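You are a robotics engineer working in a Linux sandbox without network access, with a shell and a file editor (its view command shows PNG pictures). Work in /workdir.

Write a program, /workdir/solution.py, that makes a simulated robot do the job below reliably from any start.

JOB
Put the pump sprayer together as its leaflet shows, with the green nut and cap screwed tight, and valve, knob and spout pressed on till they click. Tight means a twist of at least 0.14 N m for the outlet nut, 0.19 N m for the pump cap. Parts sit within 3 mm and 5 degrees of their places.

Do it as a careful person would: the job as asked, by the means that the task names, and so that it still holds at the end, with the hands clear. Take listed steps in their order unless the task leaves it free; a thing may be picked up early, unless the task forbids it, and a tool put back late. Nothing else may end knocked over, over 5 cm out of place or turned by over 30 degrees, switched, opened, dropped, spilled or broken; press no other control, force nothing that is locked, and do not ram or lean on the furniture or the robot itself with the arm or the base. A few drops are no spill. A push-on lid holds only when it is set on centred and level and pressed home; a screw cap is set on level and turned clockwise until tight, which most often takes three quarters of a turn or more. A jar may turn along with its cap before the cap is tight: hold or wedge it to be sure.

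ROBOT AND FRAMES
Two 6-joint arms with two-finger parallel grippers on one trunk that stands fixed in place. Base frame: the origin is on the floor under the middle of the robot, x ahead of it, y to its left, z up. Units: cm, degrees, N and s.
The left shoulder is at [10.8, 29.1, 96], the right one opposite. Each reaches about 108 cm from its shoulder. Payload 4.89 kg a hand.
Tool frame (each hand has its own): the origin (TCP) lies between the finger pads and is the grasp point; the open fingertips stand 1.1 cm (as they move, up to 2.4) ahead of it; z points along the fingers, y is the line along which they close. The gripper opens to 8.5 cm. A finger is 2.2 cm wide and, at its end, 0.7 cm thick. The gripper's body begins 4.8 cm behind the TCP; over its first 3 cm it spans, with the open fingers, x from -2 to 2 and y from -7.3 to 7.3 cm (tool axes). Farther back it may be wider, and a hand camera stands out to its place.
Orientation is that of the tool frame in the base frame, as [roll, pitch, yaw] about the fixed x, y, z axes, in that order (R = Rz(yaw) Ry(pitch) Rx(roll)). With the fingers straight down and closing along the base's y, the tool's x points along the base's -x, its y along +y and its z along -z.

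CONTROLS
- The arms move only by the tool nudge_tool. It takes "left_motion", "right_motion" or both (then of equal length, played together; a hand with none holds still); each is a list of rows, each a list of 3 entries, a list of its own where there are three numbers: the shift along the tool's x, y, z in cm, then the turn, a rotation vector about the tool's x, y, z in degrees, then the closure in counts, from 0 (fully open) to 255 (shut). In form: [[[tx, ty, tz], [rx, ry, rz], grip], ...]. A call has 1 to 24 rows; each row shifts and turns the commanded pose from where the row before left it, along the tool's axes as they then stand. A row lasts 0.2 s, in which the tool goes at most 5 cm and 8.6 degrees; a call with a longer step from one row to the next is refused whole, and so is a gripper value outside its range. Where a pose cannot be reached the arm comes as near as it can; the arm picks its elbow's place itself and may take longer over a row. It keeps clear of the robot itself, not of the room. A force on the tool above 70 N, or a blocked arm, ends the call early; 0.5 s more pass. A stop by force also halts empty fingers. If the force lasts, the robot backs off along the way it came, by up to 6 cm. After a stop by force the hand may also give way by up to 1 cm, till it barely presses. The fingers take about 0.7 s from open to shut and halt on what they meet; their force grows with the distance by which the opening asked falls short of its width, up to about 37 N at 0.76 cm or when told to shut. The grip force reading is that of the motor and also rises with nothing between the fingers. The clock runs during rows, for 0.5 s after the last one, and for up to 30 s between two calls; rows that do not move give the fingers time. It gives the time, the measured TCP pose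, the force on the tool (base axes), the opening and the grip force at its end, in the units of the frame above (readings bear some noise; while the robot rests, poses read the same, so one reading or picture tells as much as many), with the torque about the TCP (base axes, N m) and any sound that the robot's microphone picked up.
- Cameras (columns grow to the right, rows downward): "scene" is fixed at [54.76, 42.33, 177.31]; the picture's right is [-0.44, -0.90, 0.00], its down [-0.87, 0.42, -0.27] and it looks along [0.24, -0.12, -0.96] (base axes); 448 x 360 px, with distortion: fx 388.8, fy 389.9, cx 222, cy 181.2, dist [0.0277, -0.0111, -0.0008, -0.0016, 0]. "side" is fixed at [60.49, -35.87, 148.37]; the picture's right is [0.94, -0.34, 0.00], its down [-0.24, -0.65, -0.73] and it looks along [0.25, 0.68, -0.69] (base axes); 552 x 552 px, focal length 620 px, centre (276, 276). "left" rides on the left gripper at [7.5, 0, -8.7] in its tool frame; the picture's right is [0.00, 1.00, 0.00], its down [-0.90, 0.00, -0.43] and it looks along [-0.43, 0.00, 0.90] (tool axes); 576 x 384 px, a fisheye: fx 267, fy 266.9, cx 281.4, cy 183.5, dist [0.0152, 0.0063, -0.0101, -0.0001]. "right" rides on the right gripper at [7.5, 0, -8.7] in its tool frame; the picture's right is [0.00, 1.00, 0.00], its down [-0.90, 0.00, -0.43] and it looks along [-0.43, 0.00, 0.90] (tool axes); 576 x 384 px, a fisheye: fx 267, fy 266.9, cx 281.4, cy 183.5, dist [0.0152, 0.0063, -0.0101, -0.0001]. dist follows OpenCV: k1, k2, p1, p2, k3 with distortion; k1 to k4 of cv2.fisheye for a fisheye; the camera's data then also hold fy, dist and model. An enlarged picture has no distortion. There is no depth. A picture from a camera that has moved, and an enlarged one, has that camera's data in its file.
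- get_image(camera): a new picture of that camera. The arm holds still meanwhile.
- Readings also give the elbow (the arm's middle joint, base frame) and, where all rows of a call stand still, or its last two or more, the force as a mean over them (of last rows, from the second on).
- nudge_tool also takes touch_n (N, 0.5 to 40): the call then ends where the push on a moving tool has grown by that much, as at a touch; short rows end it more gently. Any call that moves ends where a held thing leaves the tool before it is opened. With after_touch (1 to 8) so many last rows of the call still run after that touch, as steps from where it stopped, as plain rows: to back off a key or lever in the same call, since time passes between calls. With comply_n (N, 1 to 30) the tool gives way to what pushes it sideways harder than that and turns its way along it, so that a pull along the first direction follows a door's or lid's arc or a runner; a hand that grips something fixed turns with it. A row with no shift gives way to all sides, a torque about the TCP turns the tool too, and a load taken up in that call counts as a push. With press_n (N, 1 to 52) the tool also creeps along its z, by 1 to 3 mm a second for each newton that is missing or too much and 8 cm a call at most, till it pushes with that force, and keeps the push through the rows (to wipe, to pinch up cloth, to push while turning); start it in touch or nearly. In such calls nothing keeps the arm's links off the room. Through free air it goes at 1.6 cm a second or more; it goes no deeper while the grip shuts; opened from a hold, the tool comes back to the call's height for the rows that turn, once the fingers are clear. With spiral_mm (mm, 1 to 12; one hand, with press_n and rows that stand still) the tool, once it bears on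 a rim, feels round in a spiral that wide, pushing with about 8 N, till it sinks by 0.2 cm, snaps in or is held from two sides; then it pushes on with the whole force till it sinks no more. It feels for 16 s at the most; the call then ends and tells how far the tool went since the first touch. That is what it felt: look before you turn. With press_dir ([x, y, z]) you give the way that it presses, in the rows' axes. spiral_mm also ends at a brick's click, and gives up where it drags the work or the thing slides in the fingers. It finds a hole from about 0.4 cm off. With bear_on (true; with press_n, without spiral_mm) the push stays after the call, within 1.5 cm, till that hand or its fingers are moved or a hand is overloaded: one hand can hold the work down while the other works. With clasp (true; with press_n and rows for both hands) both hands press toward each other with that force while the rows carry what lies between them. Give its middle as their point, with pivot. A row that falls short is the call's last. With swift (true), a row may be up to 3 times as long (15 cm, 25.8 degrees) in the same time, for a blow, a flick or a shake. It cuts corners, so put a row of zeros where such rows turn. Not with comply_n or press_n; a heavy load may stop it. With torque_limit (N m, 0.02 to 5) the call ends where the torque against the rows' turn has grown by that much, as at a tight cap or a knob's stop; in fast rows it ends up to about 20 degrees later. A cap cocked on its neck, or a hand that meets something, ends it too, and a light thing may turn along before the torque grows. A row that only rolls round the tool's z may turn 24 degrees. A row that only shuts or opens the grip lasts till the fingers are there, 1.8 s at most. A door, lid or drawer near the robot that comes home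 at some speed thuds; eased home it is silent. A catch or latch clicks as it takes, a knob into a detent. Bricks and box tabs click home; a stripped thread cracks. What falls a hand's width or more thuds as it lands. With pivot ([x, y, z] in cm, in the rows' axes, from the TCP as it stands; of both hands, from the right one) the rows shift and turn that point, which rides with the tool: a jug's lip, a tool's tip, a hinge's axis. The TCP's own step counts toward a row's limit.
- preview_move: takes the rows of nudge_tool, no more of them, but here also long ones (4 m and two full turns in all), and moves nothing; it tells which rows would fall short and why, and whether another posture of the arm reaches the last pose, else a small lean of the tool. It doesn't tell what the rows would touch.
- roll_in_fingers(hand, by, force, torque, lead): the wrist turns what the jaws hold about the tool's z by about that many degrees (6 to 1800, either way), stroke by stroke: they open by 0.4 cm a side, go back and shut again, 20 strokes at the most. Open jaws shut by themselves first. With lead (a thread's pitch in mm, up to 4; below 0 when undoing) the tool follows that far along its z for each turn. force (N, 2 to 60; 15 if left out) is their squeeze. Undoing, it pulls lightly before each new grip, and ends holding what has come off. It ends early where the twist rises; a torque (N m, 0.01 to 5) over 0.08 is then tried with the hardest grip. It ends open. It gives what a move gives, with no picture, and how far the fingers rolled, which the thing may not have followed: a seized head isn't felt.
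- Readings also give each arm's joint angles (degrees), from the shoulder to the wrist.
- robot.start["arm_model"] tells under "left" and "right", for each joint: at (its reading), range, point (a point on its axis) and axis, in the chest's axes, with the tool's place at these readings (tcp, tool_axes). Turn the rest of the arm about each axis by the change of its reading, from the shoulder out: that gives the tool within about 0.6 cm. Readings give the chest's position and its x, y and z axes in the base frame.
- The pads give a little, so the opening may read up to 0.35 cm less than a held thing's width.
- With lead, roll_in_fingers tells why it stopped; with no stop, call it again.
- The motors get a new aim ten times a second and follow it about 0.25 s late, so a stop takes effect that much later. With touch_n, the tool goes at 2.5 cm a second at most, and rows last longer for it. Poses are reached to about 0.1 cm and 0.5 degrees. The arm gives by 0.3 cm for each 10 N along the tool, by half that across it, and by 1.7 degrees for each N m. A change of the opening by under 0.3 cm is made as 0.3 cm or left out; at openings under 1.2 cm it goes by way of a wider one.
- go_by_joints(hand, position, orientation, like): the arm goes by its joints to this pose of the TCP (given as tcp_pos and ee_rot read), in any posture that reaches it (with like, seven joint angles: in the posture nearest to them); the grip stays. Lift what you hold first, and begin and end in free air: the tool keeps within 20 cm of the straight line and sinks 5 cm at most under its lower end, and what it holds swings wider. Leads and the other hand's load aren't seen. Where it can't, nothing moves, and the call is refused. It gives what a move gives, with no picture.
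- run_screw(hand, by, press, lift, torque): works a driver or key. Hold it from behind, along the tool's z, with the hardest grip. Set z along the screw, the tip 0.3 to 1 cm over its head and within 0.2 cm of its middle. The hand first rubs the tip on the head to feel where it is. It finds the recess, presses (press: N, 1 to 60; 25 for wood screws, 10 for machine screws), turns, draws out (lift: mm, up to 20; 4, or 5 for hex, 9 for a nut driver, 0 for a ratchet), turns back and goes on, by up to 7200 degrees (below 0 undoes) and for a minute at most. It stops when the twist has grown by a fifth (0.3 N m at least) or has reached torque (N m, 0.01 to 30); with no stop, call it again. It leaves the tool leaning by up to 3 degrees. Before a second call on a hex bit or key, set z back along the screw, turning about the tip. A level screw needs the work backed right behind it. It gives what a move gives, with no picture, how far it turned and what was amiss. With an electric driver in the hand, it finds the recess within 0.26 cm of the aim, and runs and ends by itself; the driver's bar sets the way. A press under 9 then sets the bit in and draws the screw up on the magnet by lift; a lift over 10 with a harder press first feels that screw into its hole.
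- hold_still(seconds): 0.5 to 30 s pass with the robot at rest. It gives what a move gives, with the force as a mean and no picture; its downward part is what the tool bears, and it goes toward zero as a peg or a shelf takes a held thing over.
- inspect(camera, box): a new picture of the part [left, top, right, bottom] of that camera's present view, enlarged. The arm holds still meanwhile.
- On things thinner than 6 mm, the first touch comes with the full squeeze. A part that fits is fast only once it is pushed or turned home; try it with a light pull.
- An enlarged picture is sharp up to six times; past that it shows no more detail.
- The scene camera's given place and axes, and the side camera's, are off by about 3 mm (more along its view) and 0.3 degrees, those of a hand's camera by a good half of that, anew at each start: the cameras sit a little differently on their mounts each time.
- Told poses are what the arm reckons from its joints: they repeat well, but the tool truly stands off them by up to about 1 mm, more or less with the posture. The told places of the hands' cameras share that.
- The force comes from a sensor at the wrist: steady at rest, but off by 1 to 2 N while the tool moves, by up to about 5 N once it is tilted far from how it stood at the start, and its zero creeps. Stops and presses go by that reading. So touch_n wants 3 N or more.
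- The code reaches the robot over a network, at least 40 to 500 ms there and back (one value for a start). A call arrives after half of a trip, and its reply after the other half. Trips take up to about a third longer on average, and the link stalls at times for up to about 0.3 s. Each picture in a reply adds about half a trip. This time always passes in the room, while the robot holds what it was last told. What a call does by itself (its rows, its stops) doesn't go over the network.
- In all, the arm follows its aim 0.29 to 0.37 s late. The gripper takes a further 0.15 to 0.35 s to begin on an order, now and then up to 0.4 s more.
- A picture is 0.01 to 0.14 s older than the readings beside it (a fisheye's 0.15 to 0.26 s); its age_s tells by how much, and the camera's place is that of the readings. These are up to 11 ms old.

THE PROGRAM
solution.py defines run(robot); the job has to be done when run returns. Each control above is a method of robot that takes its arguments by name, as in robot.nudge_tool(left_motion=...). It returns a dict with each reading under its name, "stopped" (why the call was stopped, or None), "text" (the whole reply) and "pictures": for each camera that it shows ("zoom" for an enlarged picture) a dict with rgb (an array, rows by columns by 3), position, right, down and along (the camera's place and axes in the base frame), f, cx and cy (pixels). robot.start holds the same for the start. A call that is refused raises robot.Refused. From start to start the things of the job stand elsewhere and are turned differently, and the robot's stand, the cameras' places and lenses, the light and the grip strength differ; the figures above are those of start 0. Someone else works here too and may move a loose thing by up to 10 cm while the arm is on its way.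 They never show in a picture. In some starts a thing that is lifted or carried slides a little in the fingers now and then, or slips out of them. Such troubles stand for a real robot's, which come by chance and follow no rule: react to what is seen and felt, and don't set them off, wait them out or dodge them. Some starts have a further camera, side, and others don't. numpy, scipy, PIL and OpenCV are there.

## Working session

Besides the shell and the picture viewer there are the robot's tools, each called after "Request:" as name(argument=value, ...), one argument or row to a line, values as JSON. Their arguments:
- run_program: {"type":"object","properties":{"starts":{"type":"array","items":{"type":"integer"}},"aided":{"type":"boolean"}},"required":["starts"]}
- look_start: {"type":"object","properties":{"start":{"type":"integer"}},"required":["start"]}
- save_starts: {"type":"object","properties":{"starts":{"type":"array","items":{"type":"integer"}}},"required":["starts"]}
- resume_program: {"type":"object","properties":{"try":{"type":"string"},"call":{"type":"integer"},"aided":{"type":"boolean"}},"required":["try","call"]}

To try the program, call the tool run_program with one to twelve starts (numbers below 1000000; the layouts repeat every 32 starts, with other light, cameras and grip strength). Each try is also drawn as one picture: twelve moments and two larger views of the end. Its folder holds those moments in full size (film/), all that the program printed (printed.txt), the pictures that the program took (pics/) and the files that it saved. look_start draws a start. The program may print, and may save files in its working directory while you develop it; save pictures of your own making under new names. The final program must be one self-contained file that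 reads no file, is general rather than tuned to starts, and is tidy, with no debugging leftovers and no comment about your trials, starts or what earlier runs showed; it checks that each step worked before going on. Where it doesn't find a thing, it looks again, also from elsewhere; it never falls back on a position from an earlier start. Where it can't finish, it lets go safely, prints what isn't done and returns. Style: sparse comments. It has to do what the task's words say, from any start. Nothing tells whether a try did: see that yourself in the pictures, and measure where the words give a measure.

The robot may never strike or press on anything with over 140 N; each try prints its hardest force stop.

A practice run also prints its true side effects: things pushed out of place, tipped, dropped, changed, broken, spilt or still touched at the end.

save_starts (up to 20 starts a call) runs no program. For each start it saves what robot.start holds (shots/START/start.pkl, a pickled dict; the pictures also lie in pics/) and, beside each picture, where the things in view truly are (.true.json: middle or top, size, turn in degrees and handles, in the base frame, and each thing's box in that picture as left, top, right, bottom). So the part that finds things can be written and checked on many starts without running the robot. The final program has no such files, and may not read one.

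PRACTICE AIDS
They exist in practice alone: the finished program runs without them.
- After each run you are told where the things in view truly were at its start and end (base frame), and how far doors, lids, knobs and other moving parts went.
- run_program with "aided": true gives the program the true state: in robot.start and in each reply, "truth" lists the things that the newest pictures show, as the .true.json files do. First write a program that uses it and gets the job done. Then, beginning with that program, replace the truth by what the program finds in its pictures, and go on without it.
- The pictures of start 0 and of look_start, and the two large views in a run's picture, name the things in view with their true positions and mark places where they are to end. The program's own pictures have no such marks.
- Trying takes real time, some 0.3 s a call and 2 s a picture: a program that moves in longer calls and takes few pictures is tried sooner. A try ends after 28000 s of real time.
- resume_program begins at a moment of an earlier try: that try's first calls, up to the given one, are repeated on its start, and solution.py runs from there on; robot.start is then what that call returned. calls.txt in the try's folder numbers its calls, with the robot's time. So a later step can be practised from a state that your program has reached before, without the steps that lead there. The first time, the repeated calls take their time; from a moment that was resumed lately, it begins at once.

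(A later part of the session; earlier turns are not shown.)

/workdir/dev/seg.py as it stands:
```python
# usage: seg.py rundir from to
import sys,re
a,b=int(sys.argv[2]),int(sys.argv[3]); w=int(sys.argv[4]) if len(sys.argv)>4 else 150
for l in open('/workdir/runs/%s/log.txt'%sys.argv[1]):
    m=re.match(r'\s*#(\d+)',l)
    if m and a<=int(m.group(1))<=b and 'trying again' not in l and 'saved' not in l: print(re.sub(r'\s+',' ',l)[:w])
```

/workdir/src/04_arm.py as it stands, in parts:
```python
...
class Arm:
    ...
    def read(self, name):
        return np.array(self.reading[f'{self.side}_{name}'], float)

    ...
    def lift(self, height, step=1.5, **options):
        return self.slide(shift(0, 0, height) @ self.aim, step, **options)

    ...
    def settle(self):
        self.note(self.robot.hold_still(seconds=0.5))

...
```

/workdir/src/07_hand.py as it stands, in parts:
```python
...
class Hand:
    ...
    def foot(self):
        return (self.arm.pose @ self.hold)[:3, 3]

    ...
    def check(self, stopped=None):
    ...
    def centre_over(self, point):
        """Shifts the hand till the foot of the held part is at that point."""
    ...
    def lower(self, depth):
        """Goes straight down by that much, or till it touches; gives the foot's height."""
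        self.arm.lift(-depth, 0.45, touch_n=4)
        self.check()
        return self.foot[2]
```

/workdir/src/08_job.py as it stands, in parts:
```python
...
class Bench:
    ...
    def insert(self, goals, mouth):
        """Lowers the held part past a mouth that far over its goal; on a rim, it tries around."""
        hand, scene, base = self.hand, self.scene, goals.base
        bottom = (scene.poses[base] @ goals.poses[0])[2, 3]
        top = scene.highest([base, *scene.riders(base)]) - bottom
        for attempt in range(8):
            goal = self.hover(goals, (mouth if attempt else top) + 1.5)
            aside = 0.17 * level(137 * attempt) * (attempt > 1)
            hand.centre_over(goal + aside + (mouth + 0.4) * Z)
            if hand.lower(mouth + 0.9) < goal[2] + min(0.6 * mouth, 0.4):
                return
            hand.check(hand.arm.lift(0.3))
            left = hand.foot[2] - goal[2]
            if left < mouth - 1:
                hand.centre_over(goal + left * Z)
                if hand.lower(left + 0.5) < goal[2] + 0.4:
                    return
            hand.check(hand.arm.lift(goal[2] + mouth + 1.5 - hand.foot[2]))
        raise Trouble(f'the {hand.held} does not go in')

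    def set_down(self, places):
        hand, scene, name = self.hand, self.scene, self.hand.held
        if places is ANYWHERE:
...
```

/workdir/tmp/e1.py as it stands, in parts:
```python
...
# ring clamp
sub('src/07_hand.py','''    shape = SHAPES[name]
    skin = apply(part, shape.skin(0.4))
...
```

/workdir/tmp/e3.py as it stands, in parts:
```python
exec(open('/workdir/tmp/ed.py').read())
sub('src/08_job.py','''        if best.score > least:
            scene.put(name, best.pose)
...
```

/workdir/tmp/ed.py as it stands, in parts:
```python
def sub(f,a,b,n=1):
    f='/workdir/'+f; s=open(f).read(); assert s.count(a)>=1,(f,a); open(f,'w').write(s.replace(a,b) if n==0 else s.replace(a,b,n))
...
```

```bash
cd /workdir && cat src/04_arm.py; cat dev/hooks.py dev/e0.py; cat after.sh build.sh
```

```text
# ---------------------------------------------------------------- the arm

UPPER_ARM, FOREARM, WRIST_SIDE, WRIST_OUT, HAND_LENGTH = 42.5, 39.2, 13.4, 10.0, 24.2
FULL_GAP, GIVE = 8.5, 0.048
CAMERA = frame((7.5, 0, -8.7), (-0.43, 0, 0.903), Y)

Posture = namedtuple('Posture', 'elbow wrist centre out across bend roll')


def fingertip(gap):
    """How far the fingertips stand ahead of the TCP at that opening."""
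    return np.sqrt(32.66 - (gap / 2 - 0.58) ** 2) - 3.33


def finger_shape(gap):
    shape, inner, tip = Shape(), gap / 2, fingertip(gap)
    for side in (HOME, turn(Z, 180)):
        shape.box(None, (-1.1, 1.1), (inner, inner + 0.7), (tip - 3.8, tip), side)
        shape.box(None, (-0.8, 0.8), (inner + 0.7, inner + 1.4), (tip - 4.2, tip - 0.6), side)
    return shape


def palm_shape(gap):
    shape, inner, tip = Shape(), gap / 2, fingertip(gap)
    for side in (HOME, turn(Z, 180)):
        shape.box(None, (-1.5, 1.5), (inner, inner + 3.2), (tip - 5.7, tip - 4.0), side)
        shape.box(None, (-2, 2), (inner, 6.1 + 0.15 * gap), (-9.5, tip - 5.7), side)
    shape.box(None, (-2, 2), (-4.2, 4.2), (-10.5, -4.8)).rod(3.8, -14, -8.4)
    return shape.box(None, (-5.4, -2.9), (-1.8, 1.8), (-12.2, -8.4))


@functools.lru_cache(None)
def hand_points(gap):
    """Points on the fingers, and on the rest of the hand with its camera."""
    camera = Shape().box(None, (6.4, 10), (-2.2, 2.2), (-11.7, -8.4))
    return finger_shape(gap).skin(0.75), palm_shape(gap).add(camera).skin(2.0)


class Arm:
    """One arm: where its links lie for a pose of the tool, and its moves."""

    def __init__(self, robot, side):
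        self.robot, self.side = robot, side
        self.reading, self.clicked = robot.start, False
        shoulder = robot.start['arm_model'][side]['point'][0]
        self.base = np.add(shoulder, robot.start['chest position'])
        self.offset = -WRIST_SIDE if side == 'left' else WRIST_SIDE
        self.aim = self.pose
        self.first_heading = heading(self.aim[:3, 3] - self.base)
        self.closure = round(255 * max(0, 1 - self.gap / FULL_GAP))

    def note(self, reading):
        self.reading = reading
        self.clicked |= 'snap' in str(reading.get('heard'))

    def read(self, name):
        return np.array(self.reading[f'{self.side}_{name}'], float)

    @property
    def pose(self):
        rotation = Rotation.from_euler('xyz', self.read('ee_rot'), degrees=True)
        return pose_of(self.read('tcp_pos'), rotation.as_matrix())

    @property
    def gap(self):
        return float(self.read('finger_gap'))

    def posture(self, poses):
        poses = np.reshape(poses, (-1, 4, 4))
        x, y, z, position = poses[:, :3].transpose(2, 0, 1)
        centre = position - HAND_LENGTH * z
        away = centre - self.base
        pan = np.arctan2(away[:, 1], away[:, 0])
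        pan -= np.arcsin(np.clip(self.offset / norm(away[:, :2], axis=1), -1, 1))
        ahead = np.stack([np.cos(pan), np.sin(pan), 0 * pan], 1)
        across = np.cross(Z, ahead)
        out = unit(np.cross(z, across))
        wrist = centre - WRIST_OUT * out - self.offset * across
        far, high = ((wrist - self.base) * ahead).sum(1), wrist[:, 2] - self.base[2]
        cosine = (far ** 2 + high ** 2 - UPPER_ARM ** 2 - FOREARM ** 2) / (2 * UPPER_ARM * FOREARM)
        bend = np.arccos(np.clip(cosine, -1, 1))
        lift = np.arctan2(far, high) - np.arctan2(FOREARM * np.sin(bend),
                                                  UPPER_ARM + FOREARM * np.cos(bend))
        elbow = self.base + UPPER_ARM * (np.sin(lift)[:, None] * ahead + np.cos(lift)[:, None] * Z)
        roll = np.arctan2((y * out).sum(1), -(x * out).sum(1))
        return Posture(elbow, wrist, centre, out, across, np.degrees(bend), np.degrees(roll))

    def strain(self, poses):
        """A cost for each pose that grows toward the joints' limits, and is infinite past them."""
        poses = np.reshape(poses, (-1, 4, 4))
        posture = self.posture(poses)
        sideways = np.abs(angle(poses[:, :3, 2], posture.across) - 90)
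        cost = (2 * ramp(posture.bend, 40, 10) ** 2 + ramp(posture.bend, 125, 150)
                + ramp(np.abs(posture.roll), 60, 165) ** 2 + ramp(sideways, 45, 65))
        within = ((posture.bend > 10) & (posture.bend < 150) & (np.abs(posture.roll) < 166)
                  & (sideways < 65) & (norm((posture.centre - self.base)[:, :2], axis=1) > 22))
        return np.where(within, cost, np.inf)

    def balls(self, poses):
        """Centres and radii of balls that hold the links, for each pose."""
        poses = np.reshape(poses, (-1, 4, 4))
        posture = self.posture(poses)
        beside = self.offset * posture.across
        chains = ((poses[:, :3, 3] - 16 * poses[:, :3, 2], posture.centre, 3, 5.0),
                  (posture.centre, posture.wrist + beside, 3, 6.0),
                  (posture.wrist + beside, posture.wrist, 3, 6.8),
                  (posture.wrist, posture.elbow, 8, 5.5),
                  (posture.elbow, posture.elbow + beside, 3, 8.0))
        centres = [np.linspace(a, b, count, axis=1) for a, b, count, _ in chains]
        return np.hstack(centres), np.concatenate([[r] * count for *_, count, r in chains])

    def hand_shape(self):
        return Shape().add(finger_shape(self.gap), self.pose).add(palm_shape(self.gap), self.pose)

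    def shape(self):
        shape = self.hand_shape()
        centres, radii = self.balls(self.pose)
        for centre, radius in zip(centres[0], 0.75 * radii):
            shape.rod(radius, -radius, radius, shift(centre))
        return shape

    def rolled(self, pose, roll):
        """The pose turned about the tool's z till the last joint stands at that angle."""
        return pose @ turn(Z, roll - self.posture(pose).roll[0])

    def drawn_in(self, pose, height, back):
        """The pose at that height, and nearer to the shoulder as far as there is room."""
        inward = (self.base - pose[:3, 3]) * [1, 1, 0]
        inward = unit(inward) * np.clip(norm(inward) - 45, 0, back)
        return shift(inward + (height - pose[2, 3]) * Z) @ pose

    def glide(self, a, b):
        """Poses from a to b on a straight way that keeps the last joint within its range."""
        first, last = self.posture([a, b]).roll
        axis, lean = np.cross(a[:3, 2], b[:3, 2]) + 1e-9, angle(a[:3, 2], b[:3, 2])
        least = int(max(distance(a, b) / 4.5, abs(last - first) / 8, lean / 8)) + 1
        for count in range(least, 2 * least + 8):
            poses = [self.rolled(shift((b - a)[:3, 3] * s) @ turn(axis, lean * s, a[:3, 3]) @ a,
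                                 first + (last - first) * s) for s in np.arange(count + 1) / count]
            if max(norm(rotation_between(*pair)) for pair in zip(poses, poses[1:])) < 8.3:
                break
        return through(poses)

    def follow(self, poses, **options):
        """Moves through the poses, a row for each; tells why it stopped early, if it did."""
        for first in range(0, len(poses), 24):
            aims = [self.aim, *poses[first:first + 24]]
            rows = [[apply(inv(a), b[:3, 3]).tolist(), rotation_between(a, b).tolist(),
                     self.closure] for a, b in zip(aims, aims[1:])]
            self.note(self.robot.nudge_tool(**{f'{self.side}_motion': rows}, **options))
            self.aim = aims[-1]
            if self.reading['stopped']:
                self.aim = self.pose
                return self.reading['stopped']
            if 'press_n' in options:
                self.aim = self.pose @ shift(0, 0, GIVE * abs(self.read('force')[2]))
                return None
        self.track()
        return None

    def track(self):
        """Corrects the reckoned aim by what the motors' rounding doesn't explain."""
        pose = self.pose
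        error = np.r_[(pose - self.aim)[:3, 3], self.aim[:3, :3] @ rotation_between(self.aim, pose)]
        rounding = np.repeat([0.06, 0.35], 3)
        excess = twist(error - np.clip(error, -rounding, rounding))
        self.aim = pose_of(self.aim[:3, 3] + excess[:3, 3], excess[:3, :3] @ self.aim[:3, :3])

    def slide(self, goal, step=4.5, **options):
        return self.follow(straight(self.aim, goal, step), **options)

    def lift(self, height, step=1.5, **options):
        return self.slide(shift(0, 0, height) @ self.aim, step, **options)

    def press(self, force):
        self.follow([self.aim] * 6, press_n=force)

    def ease(self):
        self.slide(self.pose)

    def wind(self, degrees, force, **options):
        """Turns the tool clockwise under a push; gives how far it went and why it stopped."""
        roll = self.posture(self.pose).roll[0]
        stopped = self.slide(self.aim @ turn(Z, degrees), press_n=force, **options)
        return self.posture(self.pose).roll[0] - roll, stopped

    def set_gap(self, gap):
        closure = int(np.clip(round(255 * (1 - gap / FULL_GAP)), 0, 255))
        if closure != self.closure:
            self.closure = closure
            self.follow([self.aim])

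    def settle(self):
        self.note(self.robot.hold_still(seconds=0.5))

    def tuck(self, swing=0):
        """A pose up near the shoulder, out of the scene camera's way."""
        spot = self.base + 29 * level(self.first_heading + np.sign(self.offset) * swing) + 16 * Z
        return self.rolled(frame(spot, -Z, X), 0)

# ======== dev hooks
import sys, pickle, base64, os, traceback, time
np.set_printoptions(precision=2,suppress=True,linewidth=170)
_print=print
LOGF=[None]; SAID=[]
def wr(*a):
    if LOGF[0] is None: LOGF[0]=open('log.txt','w')
    _print(*a,file=LOGF[0],flush=True)
def log(*a): wr('#%d t%.0f'%(PX.n,PX.t),*a)
def print(*a,**k):
    log('PRINT',*a)
    if sys.exc_info()[0] and not issubclass(sys.exc_info()[0],(Trouble,Lost)): wr(traceback.format_exc()); _print(traceback.format_exc()[-600:])
    if 'is in place' not in str(a[0]) and (len(SAID)<0 or 'Not mounted' in str(a[0])): SAID.append(1); _print('#%d'%PX.n,*a,**k)
class Proxy:
    def __init__(s,rb,n=0): s.rb=rb; s.n=n; s.start=rb.start; s.Refused=rb.Refused; s.truth={}; s.t=0; s.note(rb.start)
    def note(s,r):
        for t in r.get('truth',[]) or []:
            k=t['name'].split()[-1]; o=s.truth.get(k)
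            s.truth[k]=dict(t,n=s.n)
    def __getattr__(s,k):
        f=getattr(s.rb,k)
        def g(**kw):
            r=f(**kw); s.n+=1; s.t=r.get('t',s.t); s.note(r)
            extra=[l for l in r.get('text','').split('\n') if l.split(':')[0] not in r and not l.startswith(('left_','right_','chest'))] if k not in('inspect','get_image') else []
            if r.get('stopped') or extra or r.get('heard'): wr('   #%d t%.0f %s: %s %s %s'%(s.n,s.t,k,(r.get('stopped') or '').split('; the commanded')[0].replace('the force on the tool changed by as much as was asked','touch').replace('stopped in ',''),r.get('heard') or '',' '.join(extra)[:260]))
            return r
        return g
PX=None; SHOT=[0]; JOB=[None]
def tr(name):
    t=PX.truth.get(name)
    return '' if not t else 'truth@%d %s tilt %s yaw %s'%(t['n'],t['centre'],t.get('tilt'),t.get('yaw'))
def draw(view, items, scale=1):
    im=np.clip(view.rgb[...,::-1],0,255).astype(np.uint8).copy()
    for shape,pose in items:
        if pose is None: continue
        for p in outline(view,shape,pose,160).pixels:
            cv2.circle(im,(int(p[0]*16),int(p[1]*16)),9,(255,0,255),-1,cv2.LINE_AA,4)
    return im
def flat(s): return dict(s.__dict__,members=[(flat(m),a) for m,a in s.members])
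def shape_name(shape): return next((k for k,v in SHAPES.items() if v is shape or shape.members and v is shape.members[0][0]),'work')
def dump(view,shape,f,g,args,kind='fit',axes=np.eye(3)):
    name=shape_name(shape)
    SHOT[0]+=1; tag='v%04d_%02d_%s'%(PX.n,SHOT[0]%100,name)
    cv2.imwrite(tag+'.jpg',draw(view,[(shape,f.pose)]),[cv2.IMWRITE_JPEG_QUALITY,80])
    pickle.dump((dict(view.__dict__,cache={},rgb=cv2.imencode('.jpg',np.clip(view.rgb,0,255).astype(np.uint8),[cv2.IMWRITE_JPEG_QUALITY,97])[1],robot=flat(view.robot),things=flat(view.things)),name,flat(shape),*args,f.pose),open(tag+'.pkl','wb'))
    if kind is None: return
    if f.pose is not None: log('  '+kind,tag,'%.2f'%f.score,'d',(apply(f.pose,shape.middle)-apply(g,shape.middle))@axes,'r',(g[:3,:3]@rotation_between(g,f.pose)@axes).round(1))
    else: log('  '+kind,tag,'none')
_locate,_refine=locate,refine
QUIET=[0]; DEPTH=[0]
def locate(views,shape,guesses,spread,slack,axes=np.eye(3),keep_height=True):
    DEPTH[0]+=1
    try: f=_locate(views,shape,guesses,spread,slack,axes,keep_height)
    finally: DEPTH[0]-=1
    if views[0].size[0]<700 and not QUIET[0]:
        dump(views[0],shape,f,guesses[len(guesses)//2] if len(guesses)>10 else guesses[0],(guesses,spread,slack,axes,keep_height),'fit',axes)
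    return f
def refine(views,shape,guess,slack,*a,**k):
    f=_refine(views,shape,guess,slack,*a,**k)
    if not DEPTH[0] and not QUIET[0]: dump(views[0],shape,f,guess,([guess],0,slack,np.eye(3),True),'VERIFY')
    return f
def save_state(tag,job):
    h=job.hand
    st=dict(n=PX.n,scene=dict(job.scene.__dict__),white=job.overhead.white,side=h.arm.side,cam=(h.camera.white,h.camera.mount),tag=tag,
            held=(h.held,h.hold,h.width),arms=[(a.aim,a.closure,a.first_heading,a.clicked) for a in job.arms],
            start={k:v for k,v in PX.start.items() if k in('arm_model','chest position')},
            lens={k:(p['f'],p['cx'],p['cy'],p['rgb'].shape) for k,p in PX.start['pictures'].items()})
    pickle.dump(st,open('state_%s.pkl'%tag,'wb')); log('saved',tag)
def load_state(robot,blob,cls):
    global PX
    st=pickle.loads(base64.b64decode(blob))
    PX=Proxy(robot,st['n']); s=dict(robot.start); s.update(st['start'])
    if 'left_tcp_pos' not in s: s.update(robot.hold_still(seconds=0.5)); PX.n+=1
    s['pictures']={k:dict(f=f,cx=cx,cy=cy,rgb=np.zeros(sh,np.uint8)) for k,(f,cx,cy,sh) in st['lens'].items()}
    PX.start=s; job=cls(PX)
    for a,v in zip(job.arms,st['arms']): a.aim,a.closure,a.first_heading,a.clicked=v
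    job.scene.__dict__.update(st['scene'])
    job.overhead.white=st['white']
    job.hand=h=Hand(PX,job.arms[st['side']=='right'],job.scene); h.camera.white,h.camera.mount=st['cam']; h.held,h.hold,h.width=st['held']
    job.tag=st['tag']
    return job
_follow=Arm.follow
def follow(s,poses,**k):
    h=JOB[0].hand if JOB[0] else None
    if h and h.held and len(poses)>3 and not k:
        z=[p[2,3] for p in (s.aim,*poses)]; ex=max(z)-max(z[0],z[-1])
        log('carry',h.held,len(poses),'z %.0f %.0f %.0f'%(z[0],max(z),z[-1]),'HIGH %.0f'%ex if ex>6 else '')
        if ex>6: pickle.dump((s.aim,poses[-1]),open('high_%d.pkl'%PX.n,'wb')); save_state('high%d'%PX.n,JOB[0])
    return _follow(s,poses,**k)
Arm.follow=follow

def wrapm(cls,name,after=None,before=None):
    f=getattr(cls,name)
    def g(s,*a,**k):
        if before: before(s,*a,**k)
        t=time.process_time(); r=f(s,*a,**k)
        if after: after(s,r,time.process_time()-t,*a,**k)
        return r
    setattr(cls,name,g)
def in_tank(sc,p): return apply(inv(sc.poses['tank']),p)
wrapm(Bench,'choose',lambda s,r,t,name,goals: log('plan',name,round(r[0].cost,2),*(() if r[0].tool is None else ('mount' if r[1] is goals else 'any' if not r[1] else 'up' if r[1].poses[0][2,2]>.9 else 'lie','' if r[2] else 'CLAMP','tilt',round(angle(r[0].tool[:3,2],-Z)),'roll',round(s.hand.arm.posture(r[0].tool).roll[0]))),'cpu %.1f'%t))
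wrapm(Hand,'take',lambda s,r,t,name,plan,*a: log('took',name,s.arm.gap,plan.width,s.arm.read('grip_force'),s.arm.read('force')),lambda s,name,*a: log('take',name,s.scene.middle(name),'tilt %.0f'%angle(s.scene.poses[name][:3,2],Z),tr(name)))
wrapm(Bench,'find',lambda s,r,t,name: log('found',s.scene.middle(name),s.scene.poses[name][:3,2],tr(name),'cpu %.1f'%t),lambda s,name: print('FIND',name))
wrapm(Bench,'make_room',lambda s,r,t,name,*a: print('MAKE ROOM',name,r,'cpu %.0f'%t))
wrapm(Bench,'study',None,lambda s,name: print('STUDY',name))
wrapm(Hand,'lower',lambda s,r,t,d: log('lowered to',in_tank(s.scene,s.foot),s.arm.read('force')),lambda s,d: log('lower from',in_tank(s.scene,s.foot),tr(s.held)))
wrapm(Arm,'press',lambda s,r,t,f: log('press',f,s.read('force'),'tips %.2f'%(s.pose[2,3]-72-fingertip(s.gap))))
wrapm(Arm,'wind',lambda s,r,t,d,f,**k: log('wind %.0f'%r[0],'F',s.read('force').round(),'T %.2f'%s.read('torque')[2],'tips %.2f'%(s.pose[2,3]-72-fingertip(s.gap)),'gap',s.gap))
wrapm(Job,'tighten',lambda s,r,t,*a: print('tighten',a[1],a[3],'%.2f'%a[2],'-> %d %.2f'%r))
wrapm(Job,'mount',lambda s,r,t,name: (log('done',name,'cpu %.0f'%t,tr(name),tr('tank')),save_state(name,s)))
wrapm(Bench,'survey',lambda s,r,t: log('survey cpu %.0f'%t,{k:(s.scene.middle(k)[:2]-PX.truth[k]['centre'][:2]).round(1).tolist() if k in s.scene.poses and k in PX.truth else k in s.scene.poses for k in THINGS}))
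wrapm(Bench,'prepare',lambda s,r,t: (log('mount',s.hand.camera.mount),save_state('cal',s)))
wrapm(Bench,'free_hand',None,lambda s: log('free_hand',s.hand.held))
_search=Scene.search
def search(s,view,name,*a,**k):
    QUIET[0]+=1; t=time.process_time()
    try: f=_search(s,view,name,*a,**k)
    finally: QUIET[0]-=1
    if JOB[0] and JOB[0].hand: dump(view,s.whole(name),f,f.pose if f.pose is not None else HOME,(dict(s.__dict__),0,0,0,0),'SEARCH %.1fs'%(time.process_time()-t))
    return f
Scene.search=search
_T=Trouble.__init__
NT=[0]
def _init(s,*a):
    _T(s,*a); NT[0]+=1
    if NT[0]>24 or PX.t>3000: print('Not mounted: DEV LIMIT'); raise SystemExit
    log('TROUBLE',*a,'<',' '.join(f.name for f in traceback.extract_stack()[-9:-1] if f.name!='g'))
Trouble.__init__=_init
_run=run; _Job=Job
def begin(robot):
    global PX
    if 'BLOB' in globals(): j=load_state(robot,BLOB,_Job)
    else: PX=Proxy(robot); j=_Job(PX); j.tag=None
    JOB[0]=j
    return j
def run(robot):
    global Job
    j=begin(robot)
    if j.tag:
        j.prepare=lambda: None
        done=PARTS[:PARTS.index(j.tag)+1] if j.tag in PARTS else ()
        m=j.mount; j.mount=lambda name: None if name in done else m(name)
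    Job=lambda robot: j
    try: _run(PX)
    except SystemExit: pass
    _print('real cpu %.0f'%time.process_time())
def photo(j,tag):
    h,sc=j.hand,j.scene
    v=h.camera.view(apply(sc.poses['tank'],np.vstack([circle(6.5,10),circle(3,19)])))
    cv2.imwrite('p_%s.jpg'%tag,draw(v,[])); return v
_examine=Scene.examine
def examine(s,views,name,point):
    QUIET[0]+=1; DEPTH[0]+=1; t=time.process_time()
    try: f=_examine(s,views,name,point)
    finally: QUIET[0]-=1; DEPTH[0]-=1
    t=time.process_time()-t
    for i,v in enumerate(views): dump(v,SHAPES[name],f,shift(point-SHAPES[name].middle),(dict(s.__dict__),point,0,0,0),'EXAMINE %.0fs'%t if i==0 else None)
    if f.score: log('   at',apply(f.pose,SHAPES[name].middle),'tilt %.0f'%angle(f.pose[:3,2],Z),tr(name))
    return f
Scene.examine=examine
wrapm(Bench,'slide_tank',lambda s,r,t,name,*a: print('SLIDE TANK',name,r,'cpu %.0f'%t,s.scene.poses['tank'][:2,3],tr('tank')))
#!/bin/bash
# after.sh run tag lost call
python3 dev/state.py runs/$1 $2; echo "LOST='$3'; CALL=$4" >> tmp/state.py; ./build.sh dev/hooks.py tmp/state.py dev/e0.py dev/after.py $5
#!/bin/bash
# usage: build.sh [dev files...]  -> solution.py
cd /workdir; cat src/*.py "$@" > solution.py; python3 -m py_compile solution.py && wc -l solution.py
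```

```bash
cd /workdir && cat src/05_scene.py
```

```text
# ---------------------------------------------------------------- where things are

PARTS = ('tube', 'nut', 'valve', 'ring', 'barrel', 'plunger', 'cap', 'knob', 'spout')
# the slants of its axis at which a part can lie on the table
LYING = {'tube': [87.5], 'nut': [90, 98], 'valve': [90, 103.5], 'barrel': [86.7], 'plunger': [92.5],
         'cap': [90], 'knob': [68, 90], 'spout': [90]}
UPSIDE_DOWN = ('nut', 'valve', 'barrel', 'cap', 'knob')
HOLES = {'tube': TUBE_HOLE @ shift(0, 0, 1.2), 'plunger': PLUNGER_HOLE @ shift(0, 0, 1.2)}
HOLDERS = {'tube': ('block', HOLES['tube']), 'plunger': ('block', HOLES['plunger']),
           'spout': ('rest', shift(0, 0, 1.0))}
BLOB_CUES = {'tube': 'blue', 'nut': 'green', 'valve': 'red', 'ring': 'orange', 'cap': 'green',
             'knob': 'yellow', 'spout': 'brass', 'block': 'wood', 'rest': 'wood'}
FLAT = (2, 2, 0.01, 0.01, 0.01, 10)
# scores of a fit: good enough from several sides, good enough in one view, and too good to doubt
FAIR, SURE, CLEAR = 0.46, 0.52, 0.66


def resting(name, pose):
    """The pose shifted so that the part rests on the table with its middle over the origin."""
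    middle = apply(pose, SHAPES[name].middle)
    return shift(-middle[0], -middle[1], TABLE_Z - SHAPES[name].lowest(pose)) @ pose


def on_side(name, slants, step):
    return [turn(Z, yaw) @ turn(Y, slant) @ turn(Z, roll) for yaw in range(0, 360, step)
            for slant in slants for roll in ((82, -82) if name == 'spout' else (0,))]


@functools.lru_cache(None)
def stances(name, step, has_fallen):
    """The ways in which a thing is laid out on the table, or else may have fallen on it."""
    lies = name in ('nut', 'valve', 'spout')
    poses = on_side(name, LYING[name], step) if name in LYING and lies != has_fallen else []
    if has_fallen:
        poses += [turn(X, 180)] * (name in UPSIDE_DOWN)
    elif name not in ('tube', 'spout'):
        poses += [turn(Z, yaw) for yaw in range(0, 360, step if name in ('tank', 'block') else 360)]
    return [resting(name, pose) for pose in poses]


def settled(name, pose):
    """The pose that a part takes when it is let go just over the table."""
    def tilt(stance):
        roll = angle(stance[:3, 0], pose[:3, 0]) if name == 'spout' else 0
        return angle(stance[:3, 2], pose[:3, 2]) + roll

    stance = min(stances(name, 1, False) + stances(name, 1, True), key=tilt)
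    return shift(apply(pose, SHAPES[name].middle) * [1, 1, 0]) @ stance


@functools.lru_cache(None)
def tumbles(name):
    """Poses of a part that touches the table and is turned every way."""
    poses = []
    for slant in range(0, 91 if name == 'ring' else 181, 15):
        count = round(23 * np.sin(np.radians(slant))) + 1
        poses += [turn(Z, 360 * i / count) @ turn(Y, slant) @ turn(Z, roll) for i in range(count)
                  for roll in range(0, 360, 24 if name == 'spout' else 360)]
    return [resting(name, pose) for pose in poses]


class Scene:
    """The last known pose of each thing. A part that has a seat on a thing goes with it."""

    def __init__(self):
        self.poses, self.seats, self.last_seen = {}, {}, {}

    def put(self, name, pose):
        self.poses[name] = pose
        self.poses.update({part: pose @ self.seats[part][1] for part in self.riders(name)})

    def correct(self, name, pose):
        """Takes a finer pose of a thing; a small error in it is one that all things share."""
        error = pose[:3, 3] - self.poses[name][:3, 3]
        if norm(error) < 1.3:
            self.poses = {thing: shift(error) @ old for thing, old in self.poses.items()}
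        self.put(name, pose)

    def seat(self, name, base, seat):
        self.seats[name] = base, seat
        self.poses[name] = self.poses[base] @ seat

    def lose(self, name, last_seen):
        self.last_seen[name] = last_seen
        self.poses.pop(name, None)
        self.seats.pop(name, None)

    def whereabouts(self, name):
        """The point of the table over which a thing was last seen, or else the table's middle."""
        point = self.middle(name) if name in self.poses else self.last_seen.get(name)
        return (self.middle('table') if point is None else point) * [1, 1, 0] + TABLE_Z * Z

    def discover(self, name, pose):
        """Takes note of a thing on the table; the block comes with the parts that stand in it."""
        is_new = name not in self.poses
        self.seats.pop(name, None)
        self.put(name, pose)
        for part in HOLES if is_new and name == 'block' else ():
            self.seat(part, name, HOLES[part])

    def base(self, name):
        return self.seats[name][0] if name in self.seats else None

    def riders(self, name):
        return [part for part, (base, _) in self.seats.items() if base == name]

    def loose(self):
        return [part for part in PARTS if part in self.poses and part not in self.seats]

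    def is_covered(self, name):
        """Whether another part lies on top of this one."""
        skin, middle = apply(self.poses[name], SHAPES[name].skin(0.5)), self.middle(name)
        higher = [part for part in self.loose() if self.middle(part)[2] > middle[2]]
        cover = self.shape(skip=set(self.poses) - set(higher))
        return cover.crossed(middle + 99 * Z, skin, -0.2).any()

    def whole(self, name):
        """The shape of a thing with the parts on it."""
        shape = Shape().add(SHAPES[name])
        for part in self.riders(name):
            shape.add(SHAPES[part], self.seats[part][1])
        return shape

    def screen(self, view, name):
        """Tells a view what may hide a thing; a loose part can't borrow other things' edges."""
        view.things = self.shape(skip=('table', name, *self.riders(name)))
        view.margin = 0.25 if name in PARTS and name not in self.seats else -0.03

    def highest(self, names=None, skip=()):
        names = names or set(self.poses) - {'table', 'leaflet', *skip}
        return max(apply(self.poses[name], SHAPES[name].corners)[:, 2].max() for name in names)

    def middle(self, name):
        return apply(self.poses[name], SHAPES[name].middle)

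    def gap(self, name, points):
        return SHAPES[name].gap(apply(inv(self.poses[name]), points))

    def shape(self, skip=()):
        shape = Shape()
        for name, pose in self.poses.items():
            if name not in skip:
                shape.add(SHAPES[name], pose)
        return shape

    def clearance(self, points, radii=0.0, skip=()):
        """The distance from each ball to the nearest thing, up to 4 cm."""
        flat = points.reshape(-1, 3)
        radii = np.broadcast_to(radii, points.shape[:-1]).ravel()
        best = np.full(len(flat), 4.0)
        for name in self.poses:
            if name not in skip:
                offset = flat - self.middle(name)
                reach = 999 if name == 'table' else 1.3 * SHAPES[name].extent + 4 + radii
                close = np.flatnonzero(np.einsum('ij,ij->i', offset, offset) < reach ** 2)
                best[close] = np.minimum(best[close], self.gap(name, flat[close]) - radii[close])
        return best.reshape(points.shape[:-1])

    def table_points(self, step, border=0.0):
        xs, ys = (np.linspace(border - h, h - border, round(2 * (h - border) / step) + 1)
                  for h in TABLE_HALF)
        return apply(self.poses['table'], [(x, y, 0) for x in xs for y in ys])

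    def inside(self, points):
        """How far each point lies within the table's edge."""
        return (TABLE_HALF - np.abs(apply(inv(self.poses['table']), points)[..., :2])).min(-1)

    def white(self, view):
        """The colour cast of a camera, from the well-lit part of the grey table."""
        points = self.table_points(1.5, 2)
        colours = view.sample(view.project(points[view.shows(points)])[None])[0]
        colours = colours[colours.mean(1) > np.percentile(colours.mean(1), 40)]
        colour = np.median(colours, 0)
        return colour / colour.mean()

    def find_table(self, view):
        """Finds the table and the leaflet, which stands at its back."""
        ahead = view.on_plane(view.size / 2, TABLE_Z)
        guesses = [standing(*ahead[:2], yaw) for yaw in range(0, 180, 3)]
        table = locate([view], SHAPES['table'], guesses, 45, FLAT).pose
        if table is None:
            return False
        options = []
        for quarter in range(4):
            pose = table @ turn(Z, 90 * quarter)
            if angle(pose[:3, 0], pose[:3, 3] * [1, 1, 0]) < 75:
                guesses = [pose @ standing(8, y, yaw, 0)
                           for y in (-10, 10) for yaw in range(-16, 17, 4)]
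                options.append((locate([view], SHAPES['leaflet'], guesses, 14, FLAT), pose))
        leaflet, table = max(options, key=lambda option: option[0].score)
        guesses = [table @ turn(Z, yaw) for yaw in (-2, 0, 2)]
        table = locate([view], SHAPES['table'], guesses, 3, FLAT)
        if min(table.score, leaflet.score) < 0.25:
            return False
        self.poses.update(table=table.pose, leaflet=leaflet.pose)
        return True

    def blobs(self, view, name, least):
        """Points with a thing's colour, each with the height of what bears it."""
        own = BLOB_CUES[name]
        mask = np.uint8(cue_map(own, cv2.GaussianBlur(view.rgb, (0, 0), 1.2))[..., 0] > 0.4)
        for cue, points in view.things.hulls:
            if cue in COLOURS and abs(COLOURS[cue][0] - COLOURS[own][0]) < 8:
                pixels = np.clip(view.project(points), -4000, 4000).astype(np.int32)
                cv2.fillConvexPoly(mask, cv2.convexHull(pixels), 0)
        mask = cv2.morphologyEx(mask, cv2.MORPH_OPEN, np.ones((3, 3)))
        _, _, stats, centres = cv2.connectedComponentsWithStats(mask)
        over, spots = 5 if name == 'block' else 1.3, []
        for i in 1 + np.argsort(-stats[1:, cv2.CC_STAT_AREA])[:60]:
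            for top in (0, 7.5, 10.4, 14) if name in PARTS else (0,):
                point = view.on_plane(centres[i], TABLE_Z + top + over)[None]
                borne = self.inside(point) > -2
                if top:
                    borne = view.things.gap(point - 1.2 * over * Z) < 0.5
                before = point + 2.5 * (top > 10) * unit(view.eye - point)
                hidden = (view.things.crossed(view.eye, before, -0.4)
                          | view.robot.crossed(view.eye, point))
                area = stats[i, cv2.CC_STAT_AREA] / view.scale(point[0]) ** 2
                if borne & ~hidden and area > least:
                    spots.append((point[0], top))
        return spots[:14]

    def spacing(self, name, pose):
        """How far a thing at that pose is from all others; below zero within them."""
        skin = apply(pose, SHAPES[name].skin(0.15 * SHAPES[name].extent))
        return self.clearance(skin, skip=('table', name, *self.riders(name))).min()

    def judge(self, name, fit, doubt, must_lean=False):
        """Lowers the score of a fit by the doubt, and further where a thing could hardly be so."""
        if not fit.score or self.inside(apply(fit.pose, SHAPES[name].middle)) < 0:
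            return NO_FIT
        spacing = self.spacing(name, fit.pose)
        sunk = TABLE_Z - SHAPES[name].lowest(fit.pose)
        doubt += ramp(max(-spacing, sunk), 0.3, 1.6) ** 2 + 0.15 * (must_lean and spacing > 0.6)
        doubt += 0.08 * (name not in BLOB_CUES and angle(fit.pose[:3, 2], Z) > 5)
        return Fit(fit.pose, max(fit.score - doubt, 0))

    def search(self, view, name, any_way=False):
        """The best fit of a thing anywhere on the table; a part may also have fallen or lean."""
        self.screen(view, name)
        shape, patch = self.whole(name), SHAPES[name].coloured(BLOB_CUES.get(name))
        anchor = (patch.min(0) + patch.max(0)) / 2
        size = norm(patch - anchor, axis=1).max()
        if name in BLOB_CUES:
            spots = self.blobs(view, name, min(0.7, 0.3 * size ** 2))
            spread = 0.7 + (1.3 if name == 'tube' else 0.65) * size
        else:
            spots = [(point + 2 * Z, 0) for point in self.table_points(2 * size, size)]
            spread = 1.25 * size

        def at(poses, point, top):
            anchors = [apply(pose, anchor) for pose in poses]
            return [shift(view.on_plane(view.project(point), own[2] + top) - own) @ pose
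                    for pose, own in zip(poses, anchors)]

        best, leads = NO_FIT, []
        for has_fallen in {False, any_way}:
            poses = stances(name, 15, has_fallen)
            rough = [(locate([view], shape, at(poses, *spot), spread, FLAT), spot)
                     for spot in spots if poses]
            leads += rough
            for fit, (_, top) in sorted(rough, key=lambda item: -item[0].score)[:3]:
                if fit.score > 0.3:
                    guesses = at(stances(name, 5, has_fallen), apply(fit.pose, anchor), top)
                    fit = locate([view], shape, guesses, 0.6 * size, FLAT)
                    best = best_of([best, self.judge(name, fit, 0.03 * has_fallen)])
        if not any_way or name not in PARTS:
            return best
        for _, spot in sorted(leads, key=lambda item: -item[0].score)[:2]:
            if best.score < SURE or best.score < CLEAR and self.spacing(name, best.pose) < 0.8:
                fit = locate_freely([view], shape, at(tumbles(name), *spot), spread)
                best = best_of([best, self.judge(name, fit, 0.04, must_lean=True)])
        return best

    def examine(self, views, name, point):
        """The best fit of a part near a point in views from several sides, however it lies."""
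        shape = SHAPES[name]
        spread = 1.5 + 0.5 * shape.extent
        for view in views:
            self.screen(view, name)
        guesses = shift(point * [1, 1, 0]) @ [*stances(name, 6, False), *stances(name, 6, True)]
        best = self.judge(name, locate(views, shape, guesses, spread, (1, 1, 0.05, 0.5, 0.5, 7)), 0)
        if best.score < CLEAR or self.spacing(name, best.pose) < 0.8:
            guesses = [shift(point - apply(pose, shape.middle)) @ pose for pose in tumbles(name)]
            fit = locate_freely(views, shape, guesses, spread)
            best = best_of([best, self.judge(name, fit, 0.02)])
        return best
```

```bash
cd /workdir && cat dev/ev.sh dev/tr.sh; dev/ev.sh 050_start115 46 50 200; ls runs | tail -5
```

```text
#!/bin/bash
# ev.sh run from lines width
grep -E "DROP|TROUBLE|MAKE ROOM|SLIDE|found|EXAMINE| at \[|done |took|thud" runs/$1/log.txt | awk -v a=$2 '{n=$1; sub(/#/,"",n)} n+0>=a' | sed -E -e 's/ < .*//' -e 's/truth@[0-9]* //' -e 's/PRINT //' -e 's/ d \[.*//' -e 's/ +/ /g' -e 's/^(#[0-9]+) t[0-9]+/\1/' -e 's/ cpu [0-9.]+//' -e 's/nudge_tool: //' -e 's/(took [a-z]+ [0-9.]+ [0-9.]+).*/\1/' | awk '/ done /{print $1,$2,$3; next} /EXAMINE/{printf "%s EX %s ",$4,$5; next} / found /{next} {print}' | cut -c1-${4:-120} | head -${3:-30}
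#!/bin/bash
for d in runs/$1_start*; do echo -n "${d##*start}: "; grep -E "TROUBLE|MAKE ROOM|SLIDE|FIND|STUDY|HIGH|left the tool|thud|DROP" $d/log.txt | sed -E -e 's/ < .*//' -e 's/PRINT //' -e 's/ +/ /g' -e 's/^ ?(#[0-9]+) t[0-9]+/\1/' -e 's/ cpu [0-9]+//' -e 's/nudge_tool: //' -e 's/TROUBLE the/T/' | cut -c1-60 | head -${2:-12} | tr '\n' '|'; echo; done
#46 done tube
#54 took nut 2.89 2.9
#69 took nut 2.31 2.46
 #123 t207 thud 
#128 Not mounted: nut, valve, ring, barrel, plunger, cap, knob, spout. The reason: the tank is not to be found.
#130 TROUBLE the nut left the fingers
050_start117
050_start122
050_start125
050_start96
051_start115
```

```bash
cd /workdir && grep -h "lowered to" runs/049*/log.txt | head -90 | cut -c1-120
```

```text
#52 t87 lowered to [-4.63 -0.01  1.54] [-0.2 -0.9  2.1]
#70 t119 lowered to [ 13.9  -34.53   0.06] [-0.9  0.1  1.3]
#87 t146 lowered to [-4.61  0.02 11.33] [ 0.7 -0.9  0.2]
#182 t315 lowered to [  9.88 -36.33   1.39] [ 0.  -0.5  0.3]
#197 t340 lowered to [ 16.1  -32.01   0.02] [ 0.6 -1.5  1.9]
#214 t365 lowered to [ 0.02 -4.59 10.98] [ 0.3 -0.3  0.8]
#237 t400 lowered to [ 0.05  0.04 12.7 ] [ 0.3 -0.3  0.9]
#257 t440 lowered to [0.04 0.01 4.58] [-0.6 -0.5  0.5]
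#277 t476 lowered to [0.07 0.06 4.85] [-1.   0.   0.2]
#297 t511 lowered to [ 0.02  0.01 12.11] [-0.1 -0.1  1.1]
#427 t730 lowered to [ 0.03  0.03 17.16] [-0.2 -0.9  1.8]
#447 t772 lowered to [15.68 -8.38  1.1 ] [-0.1 -0.1  1.4]
#464 t804 lowered to [  5.32 -16.49   1.49] [ 1.3 -1.7  1. ]
#481 t834 lowered to [-4.6   0.04 13.57] [-0.1 -0.2  1.6]
#41 t68 lowered to [-4.62  0.12  1.47] [-0.9  0.6  1.9]
#71 t125 lowered to [ 14.71 -15.19   0.08] [0.1 1.8 3.2]
#88 t150 lowered to [-4.65  0.03 11.37] [-0.2  0.8  1.8]
#188 t311 lowered to [ 19.01 -22.32   1.45] [0.9 0.5 1.3]
#202 t332 lowered to [ 19.1  -20.62  -0.01] [-0.2  1.9  2.6]
#218 t354 lowered to [ 0.04 -4.57 10.97] [0.5 0.3 1.2]
#241 t385 lowered to [ 0.03  0.   12.7 ] [0.4 0.  1.1]
#263 t416 lowered to [-0.07 -0.05  4.29] [0.6 1.1 0.6]
#283 t445 lowered to [-0.09  0.05  4.77] [0.7 1.2 1. ]
#305 t479 lowered to [ 0.02  0.   12.09] [0.3 0.7 0.5]
#436 t670 lowered to [-0.01  0.07 17.12] [0.4 0.7 1.8]
#461 t715 lowered to [  3.51 -14.63   1.39] [-1.6  1.4  1.1]
#481 t744 lowered to [-4.61  0.04 13.57] [-0.1  0.6  2. ]
#41 t66 lowered to [-4.65 -0.02  1.41] [-0.6 -0.1  0.6]
#59 t91 lowered to [-12.16 -12.28   0.02] [-0.5  0.1  1.4]
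#76 t115 lowered to [-4.65 -0.02 11.37] [-0.8  0.   0.9]
#172 t277 lowered to [-13.07 -12.17   0.05] [ 0.1 -0.7  0. ]
#191 t303 lowered to [ 0.04 -4.55 10.93] [-0.5 -0.4  2.1]
#214 t336 lowered to [ 0.04  0.05 12.62] [ 0.2 -1.1  1.4]
#236 t368 lowered to [ 0.08 -0.07  4.38] [-0.2 -0.7  0.8]
#256 t398 lowered to [-0.03 -0.01  4.85] [ 0.5 -0.5  2. ]
#278 t431 lowered to [-0.03 -0.04 12.11] [-0.9 -1.4  1.3]
#409 t631 lowered to [ 0.05  0.03 17.12] [-0.2 -1.6  1.6]
#434 t675 lowered to [  2.18 -17.79   1.49] [-0.6 -0.9 -1.3]
#450 t702 lowered to [-4.55  0.01 13.56] [-0.5 -0.5  1.2]
#41 t76 lowered to [-4.71 -0.1   1.46] [1.4 0.5 0.2]
#70 t129 lowered to [  7.02 -31.12   0.02] [2.9 0.4 2. ]
#87 t155 lowered to [-4.58  0.02 11.44] [ 0.3 -0.4  1. ]
#173 t300 lowered to [  3.08 -26.71   0.01] [2.6 0.9 0.7]
#190 t324 lowered to [ 0.03 -4.54 10.94] [0.2 0.  1.3]
#213 t358 lowered to [ 0.04 -0.03 12.64] [0.1 0.  1. ]
#237 t395 lowered to [0.09 0.08 4.45] [1.6 0.5 0.2]
#257 t427 lowered to [-0.   -0.02  4.82] [ 0.2  0.8 -0.6]
#277 t458 lowered to [-0.04 -0.06 12.12] [ 0.4 -0.3  1. ]
#408 t660 lowered to [ 0.02 -0.05 17.19] [0.2 0.5 1.3]
#428 t699 lowered to [ 12.66 -30.36   1.04] [-0.2 -0.3 -0.3]
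#444 t735 lowered to [  6.1  -14.2    1.26] [ 2.4 -0.3  1.3]
#460 t763 lowered to [-4.58 -0.03 13.46] [ 0.3 -0.2  1.9]
#41 t68 lowered to [-4.53  0.01  1.37] [ 0.4 -0.4  1.9]
#59 t94 lowered to [  5.13 -32.38   0.04] [ 0.6 -1.9  1.3]
#86 t136 lowered to [-4.51  0.05 11.42] [0.1 0.1 1.1]
#170 t274 lowered to [ -5.12 -36.55   1.47] [0.3 0.  1.5]
#185 t296 lowered to [ -4.02 -35.3   -0.01] [ 0.3 -3.2  1.3]
#202 t319 lowered to [ 0.03 -4.6  10.74] [-0.3 -0.2  1.3]
#225 t352 lowered to [ 0.05  0.01 12.72] [-0.5 -0.4  1. ]
#247 t386 lowered to [0.12 0.03 4.5 ] [ 0.2 -2.3  2.6]
#267 t415 lowered to [-0.04  0.03  4.85] [-0.4 -1.3  0.5]
#287 t446 lowered to [-0.02 -0.01 12.08] [ 0.2 -0.5  0. ]
#450 t703 lowered to [ 0.04  0.03 17.17] [1.3 0.  1.1]
#470 t740 lowered to [ -1.16 -36.81   1.1 ] [-0.2 -0.5  1.6]
#487 t771 lowered to [ -2.53 -16.15   1.34] [ 0.9 -1.5  1.6]
#504 t797 lowered to [-4.57  0.   14.57] [ 0.1  0.  -0.6]
#513 t808 lowered to [-4.61  0.02 13.52] [-0.1 -0.7  1.6]
#81 t137 lowered to [ 22.24 -20.65   0.15] [-0.6  1.6  0.8]
#98 t162 lowered to [-4.52  0.02 11.41] [0.  0.3 1.4]
#194 t325 lowered to [ 21.54 -13.88   1.35] [-0.5  0.   1.1]
#209 t348 lowered to [ 21.51 -12.28  -0.  ] [0.5 0.1 0.1]
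#226 t370 lowered to [ 0.09 -4.59 10.92] [-0.9  0.2  2.2]
#295 t480 lowered to [-0.01  0.02 12.72] [0.2 0.6 0.8]
#315 t512 lowered to [0.02 0.02 4.53] [ 0.5  0.5 -0.9]
#335 t542 lowered to [-0.04  0.19  5.92] [ 0.7 -0.2  1.3]
#339 t546 lowered to [0.02 0.02 5.92] [0.4 0.  1.2]
#354 t562 lowered to [-0.04  0.05 13.7 ] [ 0.2 -0.8  0.3]
#365 t577 lowered to [ 0.09 -0.17  4.79] [ 0.4 -0.1  1. ]
#385 t607 lowered to [-0.01  0.   12.09] [-0.4  0.6  1.4]
#516 t807 lowered to [ 0.14  0.   17.16] [-0.2  0.7  1.5]
#543 t874 lowered to [ 8.15 13.96  1.03] [-0.2  0.5  1.1]
#564 t922 lowered to [  8.31 -26.35   1.68] [ 0.3 -0.9  1.4]
#611 t1070 lowered to [ 15.84 -34.12   1.05] [-0.2  1.2  0.7]
#629 t1099 lowered to [  4.71 -13.53   1.37] [ 1.1  0.4 -0.2]
#645 t1124 lowered to [-4.65  0.02 13.55] [0.3 0.3 0.8]
#43 t87 lowered to [-4.69 -0.04  1.5 ] [-0.2  0.1 -0.1]
#64 t128 lowered to [ -0.54 -20.04   1.6 ] [-0.8 -2.   2.4]
#79 t154 lowered to [  0.56 -21.65  -0.04] [-0.1 -1.3  0.3]
#98 t185 lowered to [-4.52  0.09 11.42] [-0.3  0.   1.4]
#184 t348 lowered to [  7.45 -24.22  -0.04] [-0.5 -0.6  0.3]
```

```bash
cd /workdir && python3 dev/seg.py 050_start115 78 100 170; cat runs/051_start115/printed.txt | head -30; cat runs/051_start115/log.txt | head -30; sed -n 82,92p runs/050_start115/calls.txt | cut -c1-300
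```

```text
 #78 t130 nudge_tool: row 6 (right hand): touch 
#78 t130 lowered to [-4.6 0.08 12.01] [ 0.1 0.5 -3.1] 
#83 t135 fit v0083_16_nut 0.75 d [ 0.01 -0.02 -0.02] r [ 0. -0.3 -0. ] 
#83 t135 fit v0083_17_tank 0.28 d [-0.27 -1.41 0. ] r [-0. -0. -6.7] 
#83 t135 fit v0083_18_tank 0.21 d [-0.24 -2.52 -0. ] r [ 0. 0. 10.3] 
#86 t139 fit v0086_19_tank 0.09 d [-0.26 0.39 -0. ] r [0. 0. 5.6] 
#86 t139 fit v0086_20_tank 0.19 d [ 2.1 -2.1 -0. ] r [ 0. -0. 30.2] 
#86 t139 PRINT FIND tank 
#88 t142 SEARCH 1.5s v0088_21_tank none 
#91 t146 SEARCH 2.1s v0091_22_tank none 
#91 t146 carry nut 17 z 92 112 112 
t: 130.3
left_tcp_pos: [26.75, 21.73, 111.93]
left_ee_rot: [-179.8, 0.1, 163.4]
left_force: [0.2, -0.7, -0.4]
left_torque: [0.11, 0.01, -0.01]
left_finger_gap: 8.53
left_grip_force: 0.0
left_joint angles: [16.6, -33.3, 0.0, 116.6, 83.4, 89.8, 0.0]
left_elbow: [-16.5, 48.0, 131.5]
right_tcp_pos: [71.21, -32.56, 88.73]
right_ee_rot: [-179.4, -1.3, 141.4]
right_force: [0.1, 0.5, -3.1]
right_torque: [
[71.21, -32.56, 88.73] [0.1, 0.5, -3.1] [0.02, 0.05, -0.01] STOP None [('tank', [73.9, -39.7, 79.0], 1, -69.0), ('tube', [71.2, -32.5, 79.7], 1, -143.0), (' nut', [71.2, -32.6, 85.9], 1, -152.0)]
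[71.21, -32.56, 88.68] [-0.4, 0.4, -2.9] [0.05, -0.02, -0.01] None None [('tank', [73.9, -39.7, 79.0], 1, -69.0), ('tube', [71.2, -32.5, 79.6], 1, -143.0), (' nut', [71.2, -32.6, 85.8], 1, -152.0)]
[71.25, -32.57, 88.15] [-0.7, 0.9, 1.0] [-0.17, -0.2, -0.02] STOP None [('tank', [74.0, -39.7, 78.5], 0, -69.0), ('tube', [71.2, -32.6, 79.1], 0, -143.0), (' nut', [71.3, -32.6, 85.3], 0, -152.0)]
[71.25, -32.57, 88.15] [-0.4, 0.4, -0.2] [-0.13, -0.22, -0.02] None None [('tank', [74.0, -39.7, 78.5], 0, -69.0), ('tube', [71.2, -32.6, 79.1], 0, -143.0), (' nut', [71.3, -32.6, 85.3], 0, -152.0)]
[71.23, -32.57, 88.14] [-2.6, 0.5, 8.5] [-0.1, -0.15, 0.0] None None [('tank', [74.0, -39.7, 78.5], 0, -69.0), ('tube', [71.2, -32.6, 79.1], 0, -143.0), (' nut', [71.2, -32.6, 85.3], 0, -152.0)]
[71.21, -32.59, 89.08] [-0.8, 0.2, -3.0] [0.07, -0.07, -0.01] None None [('tank', [73.9, -39.7, 79.4], 1, -69.0), ('tube', [71.2, -32.5, 80.0], 1, -143.0), (' nut', [71.2, -32.6, 86.2], 0, -152.0)]
[71.22, -32.59, 89.08] [-0.5, -0.2, -2.8] [0.12, -0.05, -0.01] None None [('tank', [73.9, -39.7, 79.3], 1, -69.0), ('tube', [71.2, -32.5, 80.0], 1, -143.0), (' nut', [71.2, -32.6, 86.2], 0, -152.0)]
82 135.1 s hold_still
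83 135.4 s inspect
84 137.8 s nudge_tool
85 139.0 s hold_still
86 139.3 s inspect
87 141.5 s hold_still
88 141.7 s inspect
89 144.9 s nudge_tool
90 146.1 s hold_still
91 146.4 s inspect
92 152.9 s nudge_toolcat: runs/051_start115/log.txt: No such file or directory
```

```bash
cd /workdir && cat tmp/ed.py && python3 - <<'EOF'
import sys; sys.path.insert(0,'tmp')
from ed import *
sub('src/08_job.py','''            hand.centre_over(goal + aside + (mouth + 0.4) * Z)
            if hand.lower(mouth + 0.9) < goal[2] + min(0.6 * mouth, 0.4):
                return
            hand.check(hand.arm.lift(0.3))
            left = hand.foot[2] - goal[2]
            if left < mouth - 1:
                hand.centre_over(goal + left * Z)
                if hand.lower(left + 0.5) < goal[2] + 0.4:
                    return
            hand.check(hand.arm.lift(goal[2] + mouth + 1.5 - hand.foot[2]))
''','''            hand.centre_over(goal + aside + (mouth + 0.4) * Z)
            load = hand.load()
            if hand.lower(mouth + 0.9) < goal[2] + min(0.6 * mouth, 0.4):
                return
            if not hand.draw_out(0.3, load):
                return
            left = hand.foot[2] - goal[2]
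            if left < mouth - 1:
                hand.centre_over(goal + left * Z)
                if hand.lower(left + 0.5) < goal[2] + 0.4 or not hand.draw_out(0.3, load):
                    return
            if not hand.draw_out(goal[2] + mouth + 1.5 - hand.foot[2], load):
                return
''')
sub('src/07_hand.py','''        self.arm.lift(-depth, 0.45, touch_n=4)
        self.check()
        return self.foot[2]
''','''        self.arm.lift(-depth, 0.45, touch_n=4)
        self.check()
        return self.foot[2]

    def load(self):
        self.arm.settle()
        return -self.arm.read('force')[2]

    def draw_out(self, height, load):
        """Lifts the held part; if it has caught and its base comes along, it sets both down."""
        self.check(self.arm.lift(height))
        if self.load() < load + 1.4:
            return True
        self.lower(height + 1.5)
        return False
''')
EOF
grep -h -A1 "lowered to" runs/04[5-9]*/log.txt | grep -c . 
```

```text
def sub(f,a,b,n=1):
    f='/workdir/'+f; s=open(f).read(); assert s.count(a)>=1,(f,a); open(f,'w').write(s.replace(a,b) if n==0 else s.replace(a,b,n))
def between(f,a,b,new):
    f='/workdir/'+f; s=open(f).read(); i=s.index(a); j=s.index(b,i+1) if b else len(s); open(f,'w').write(s[:i]+new+s[j:])
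662
```

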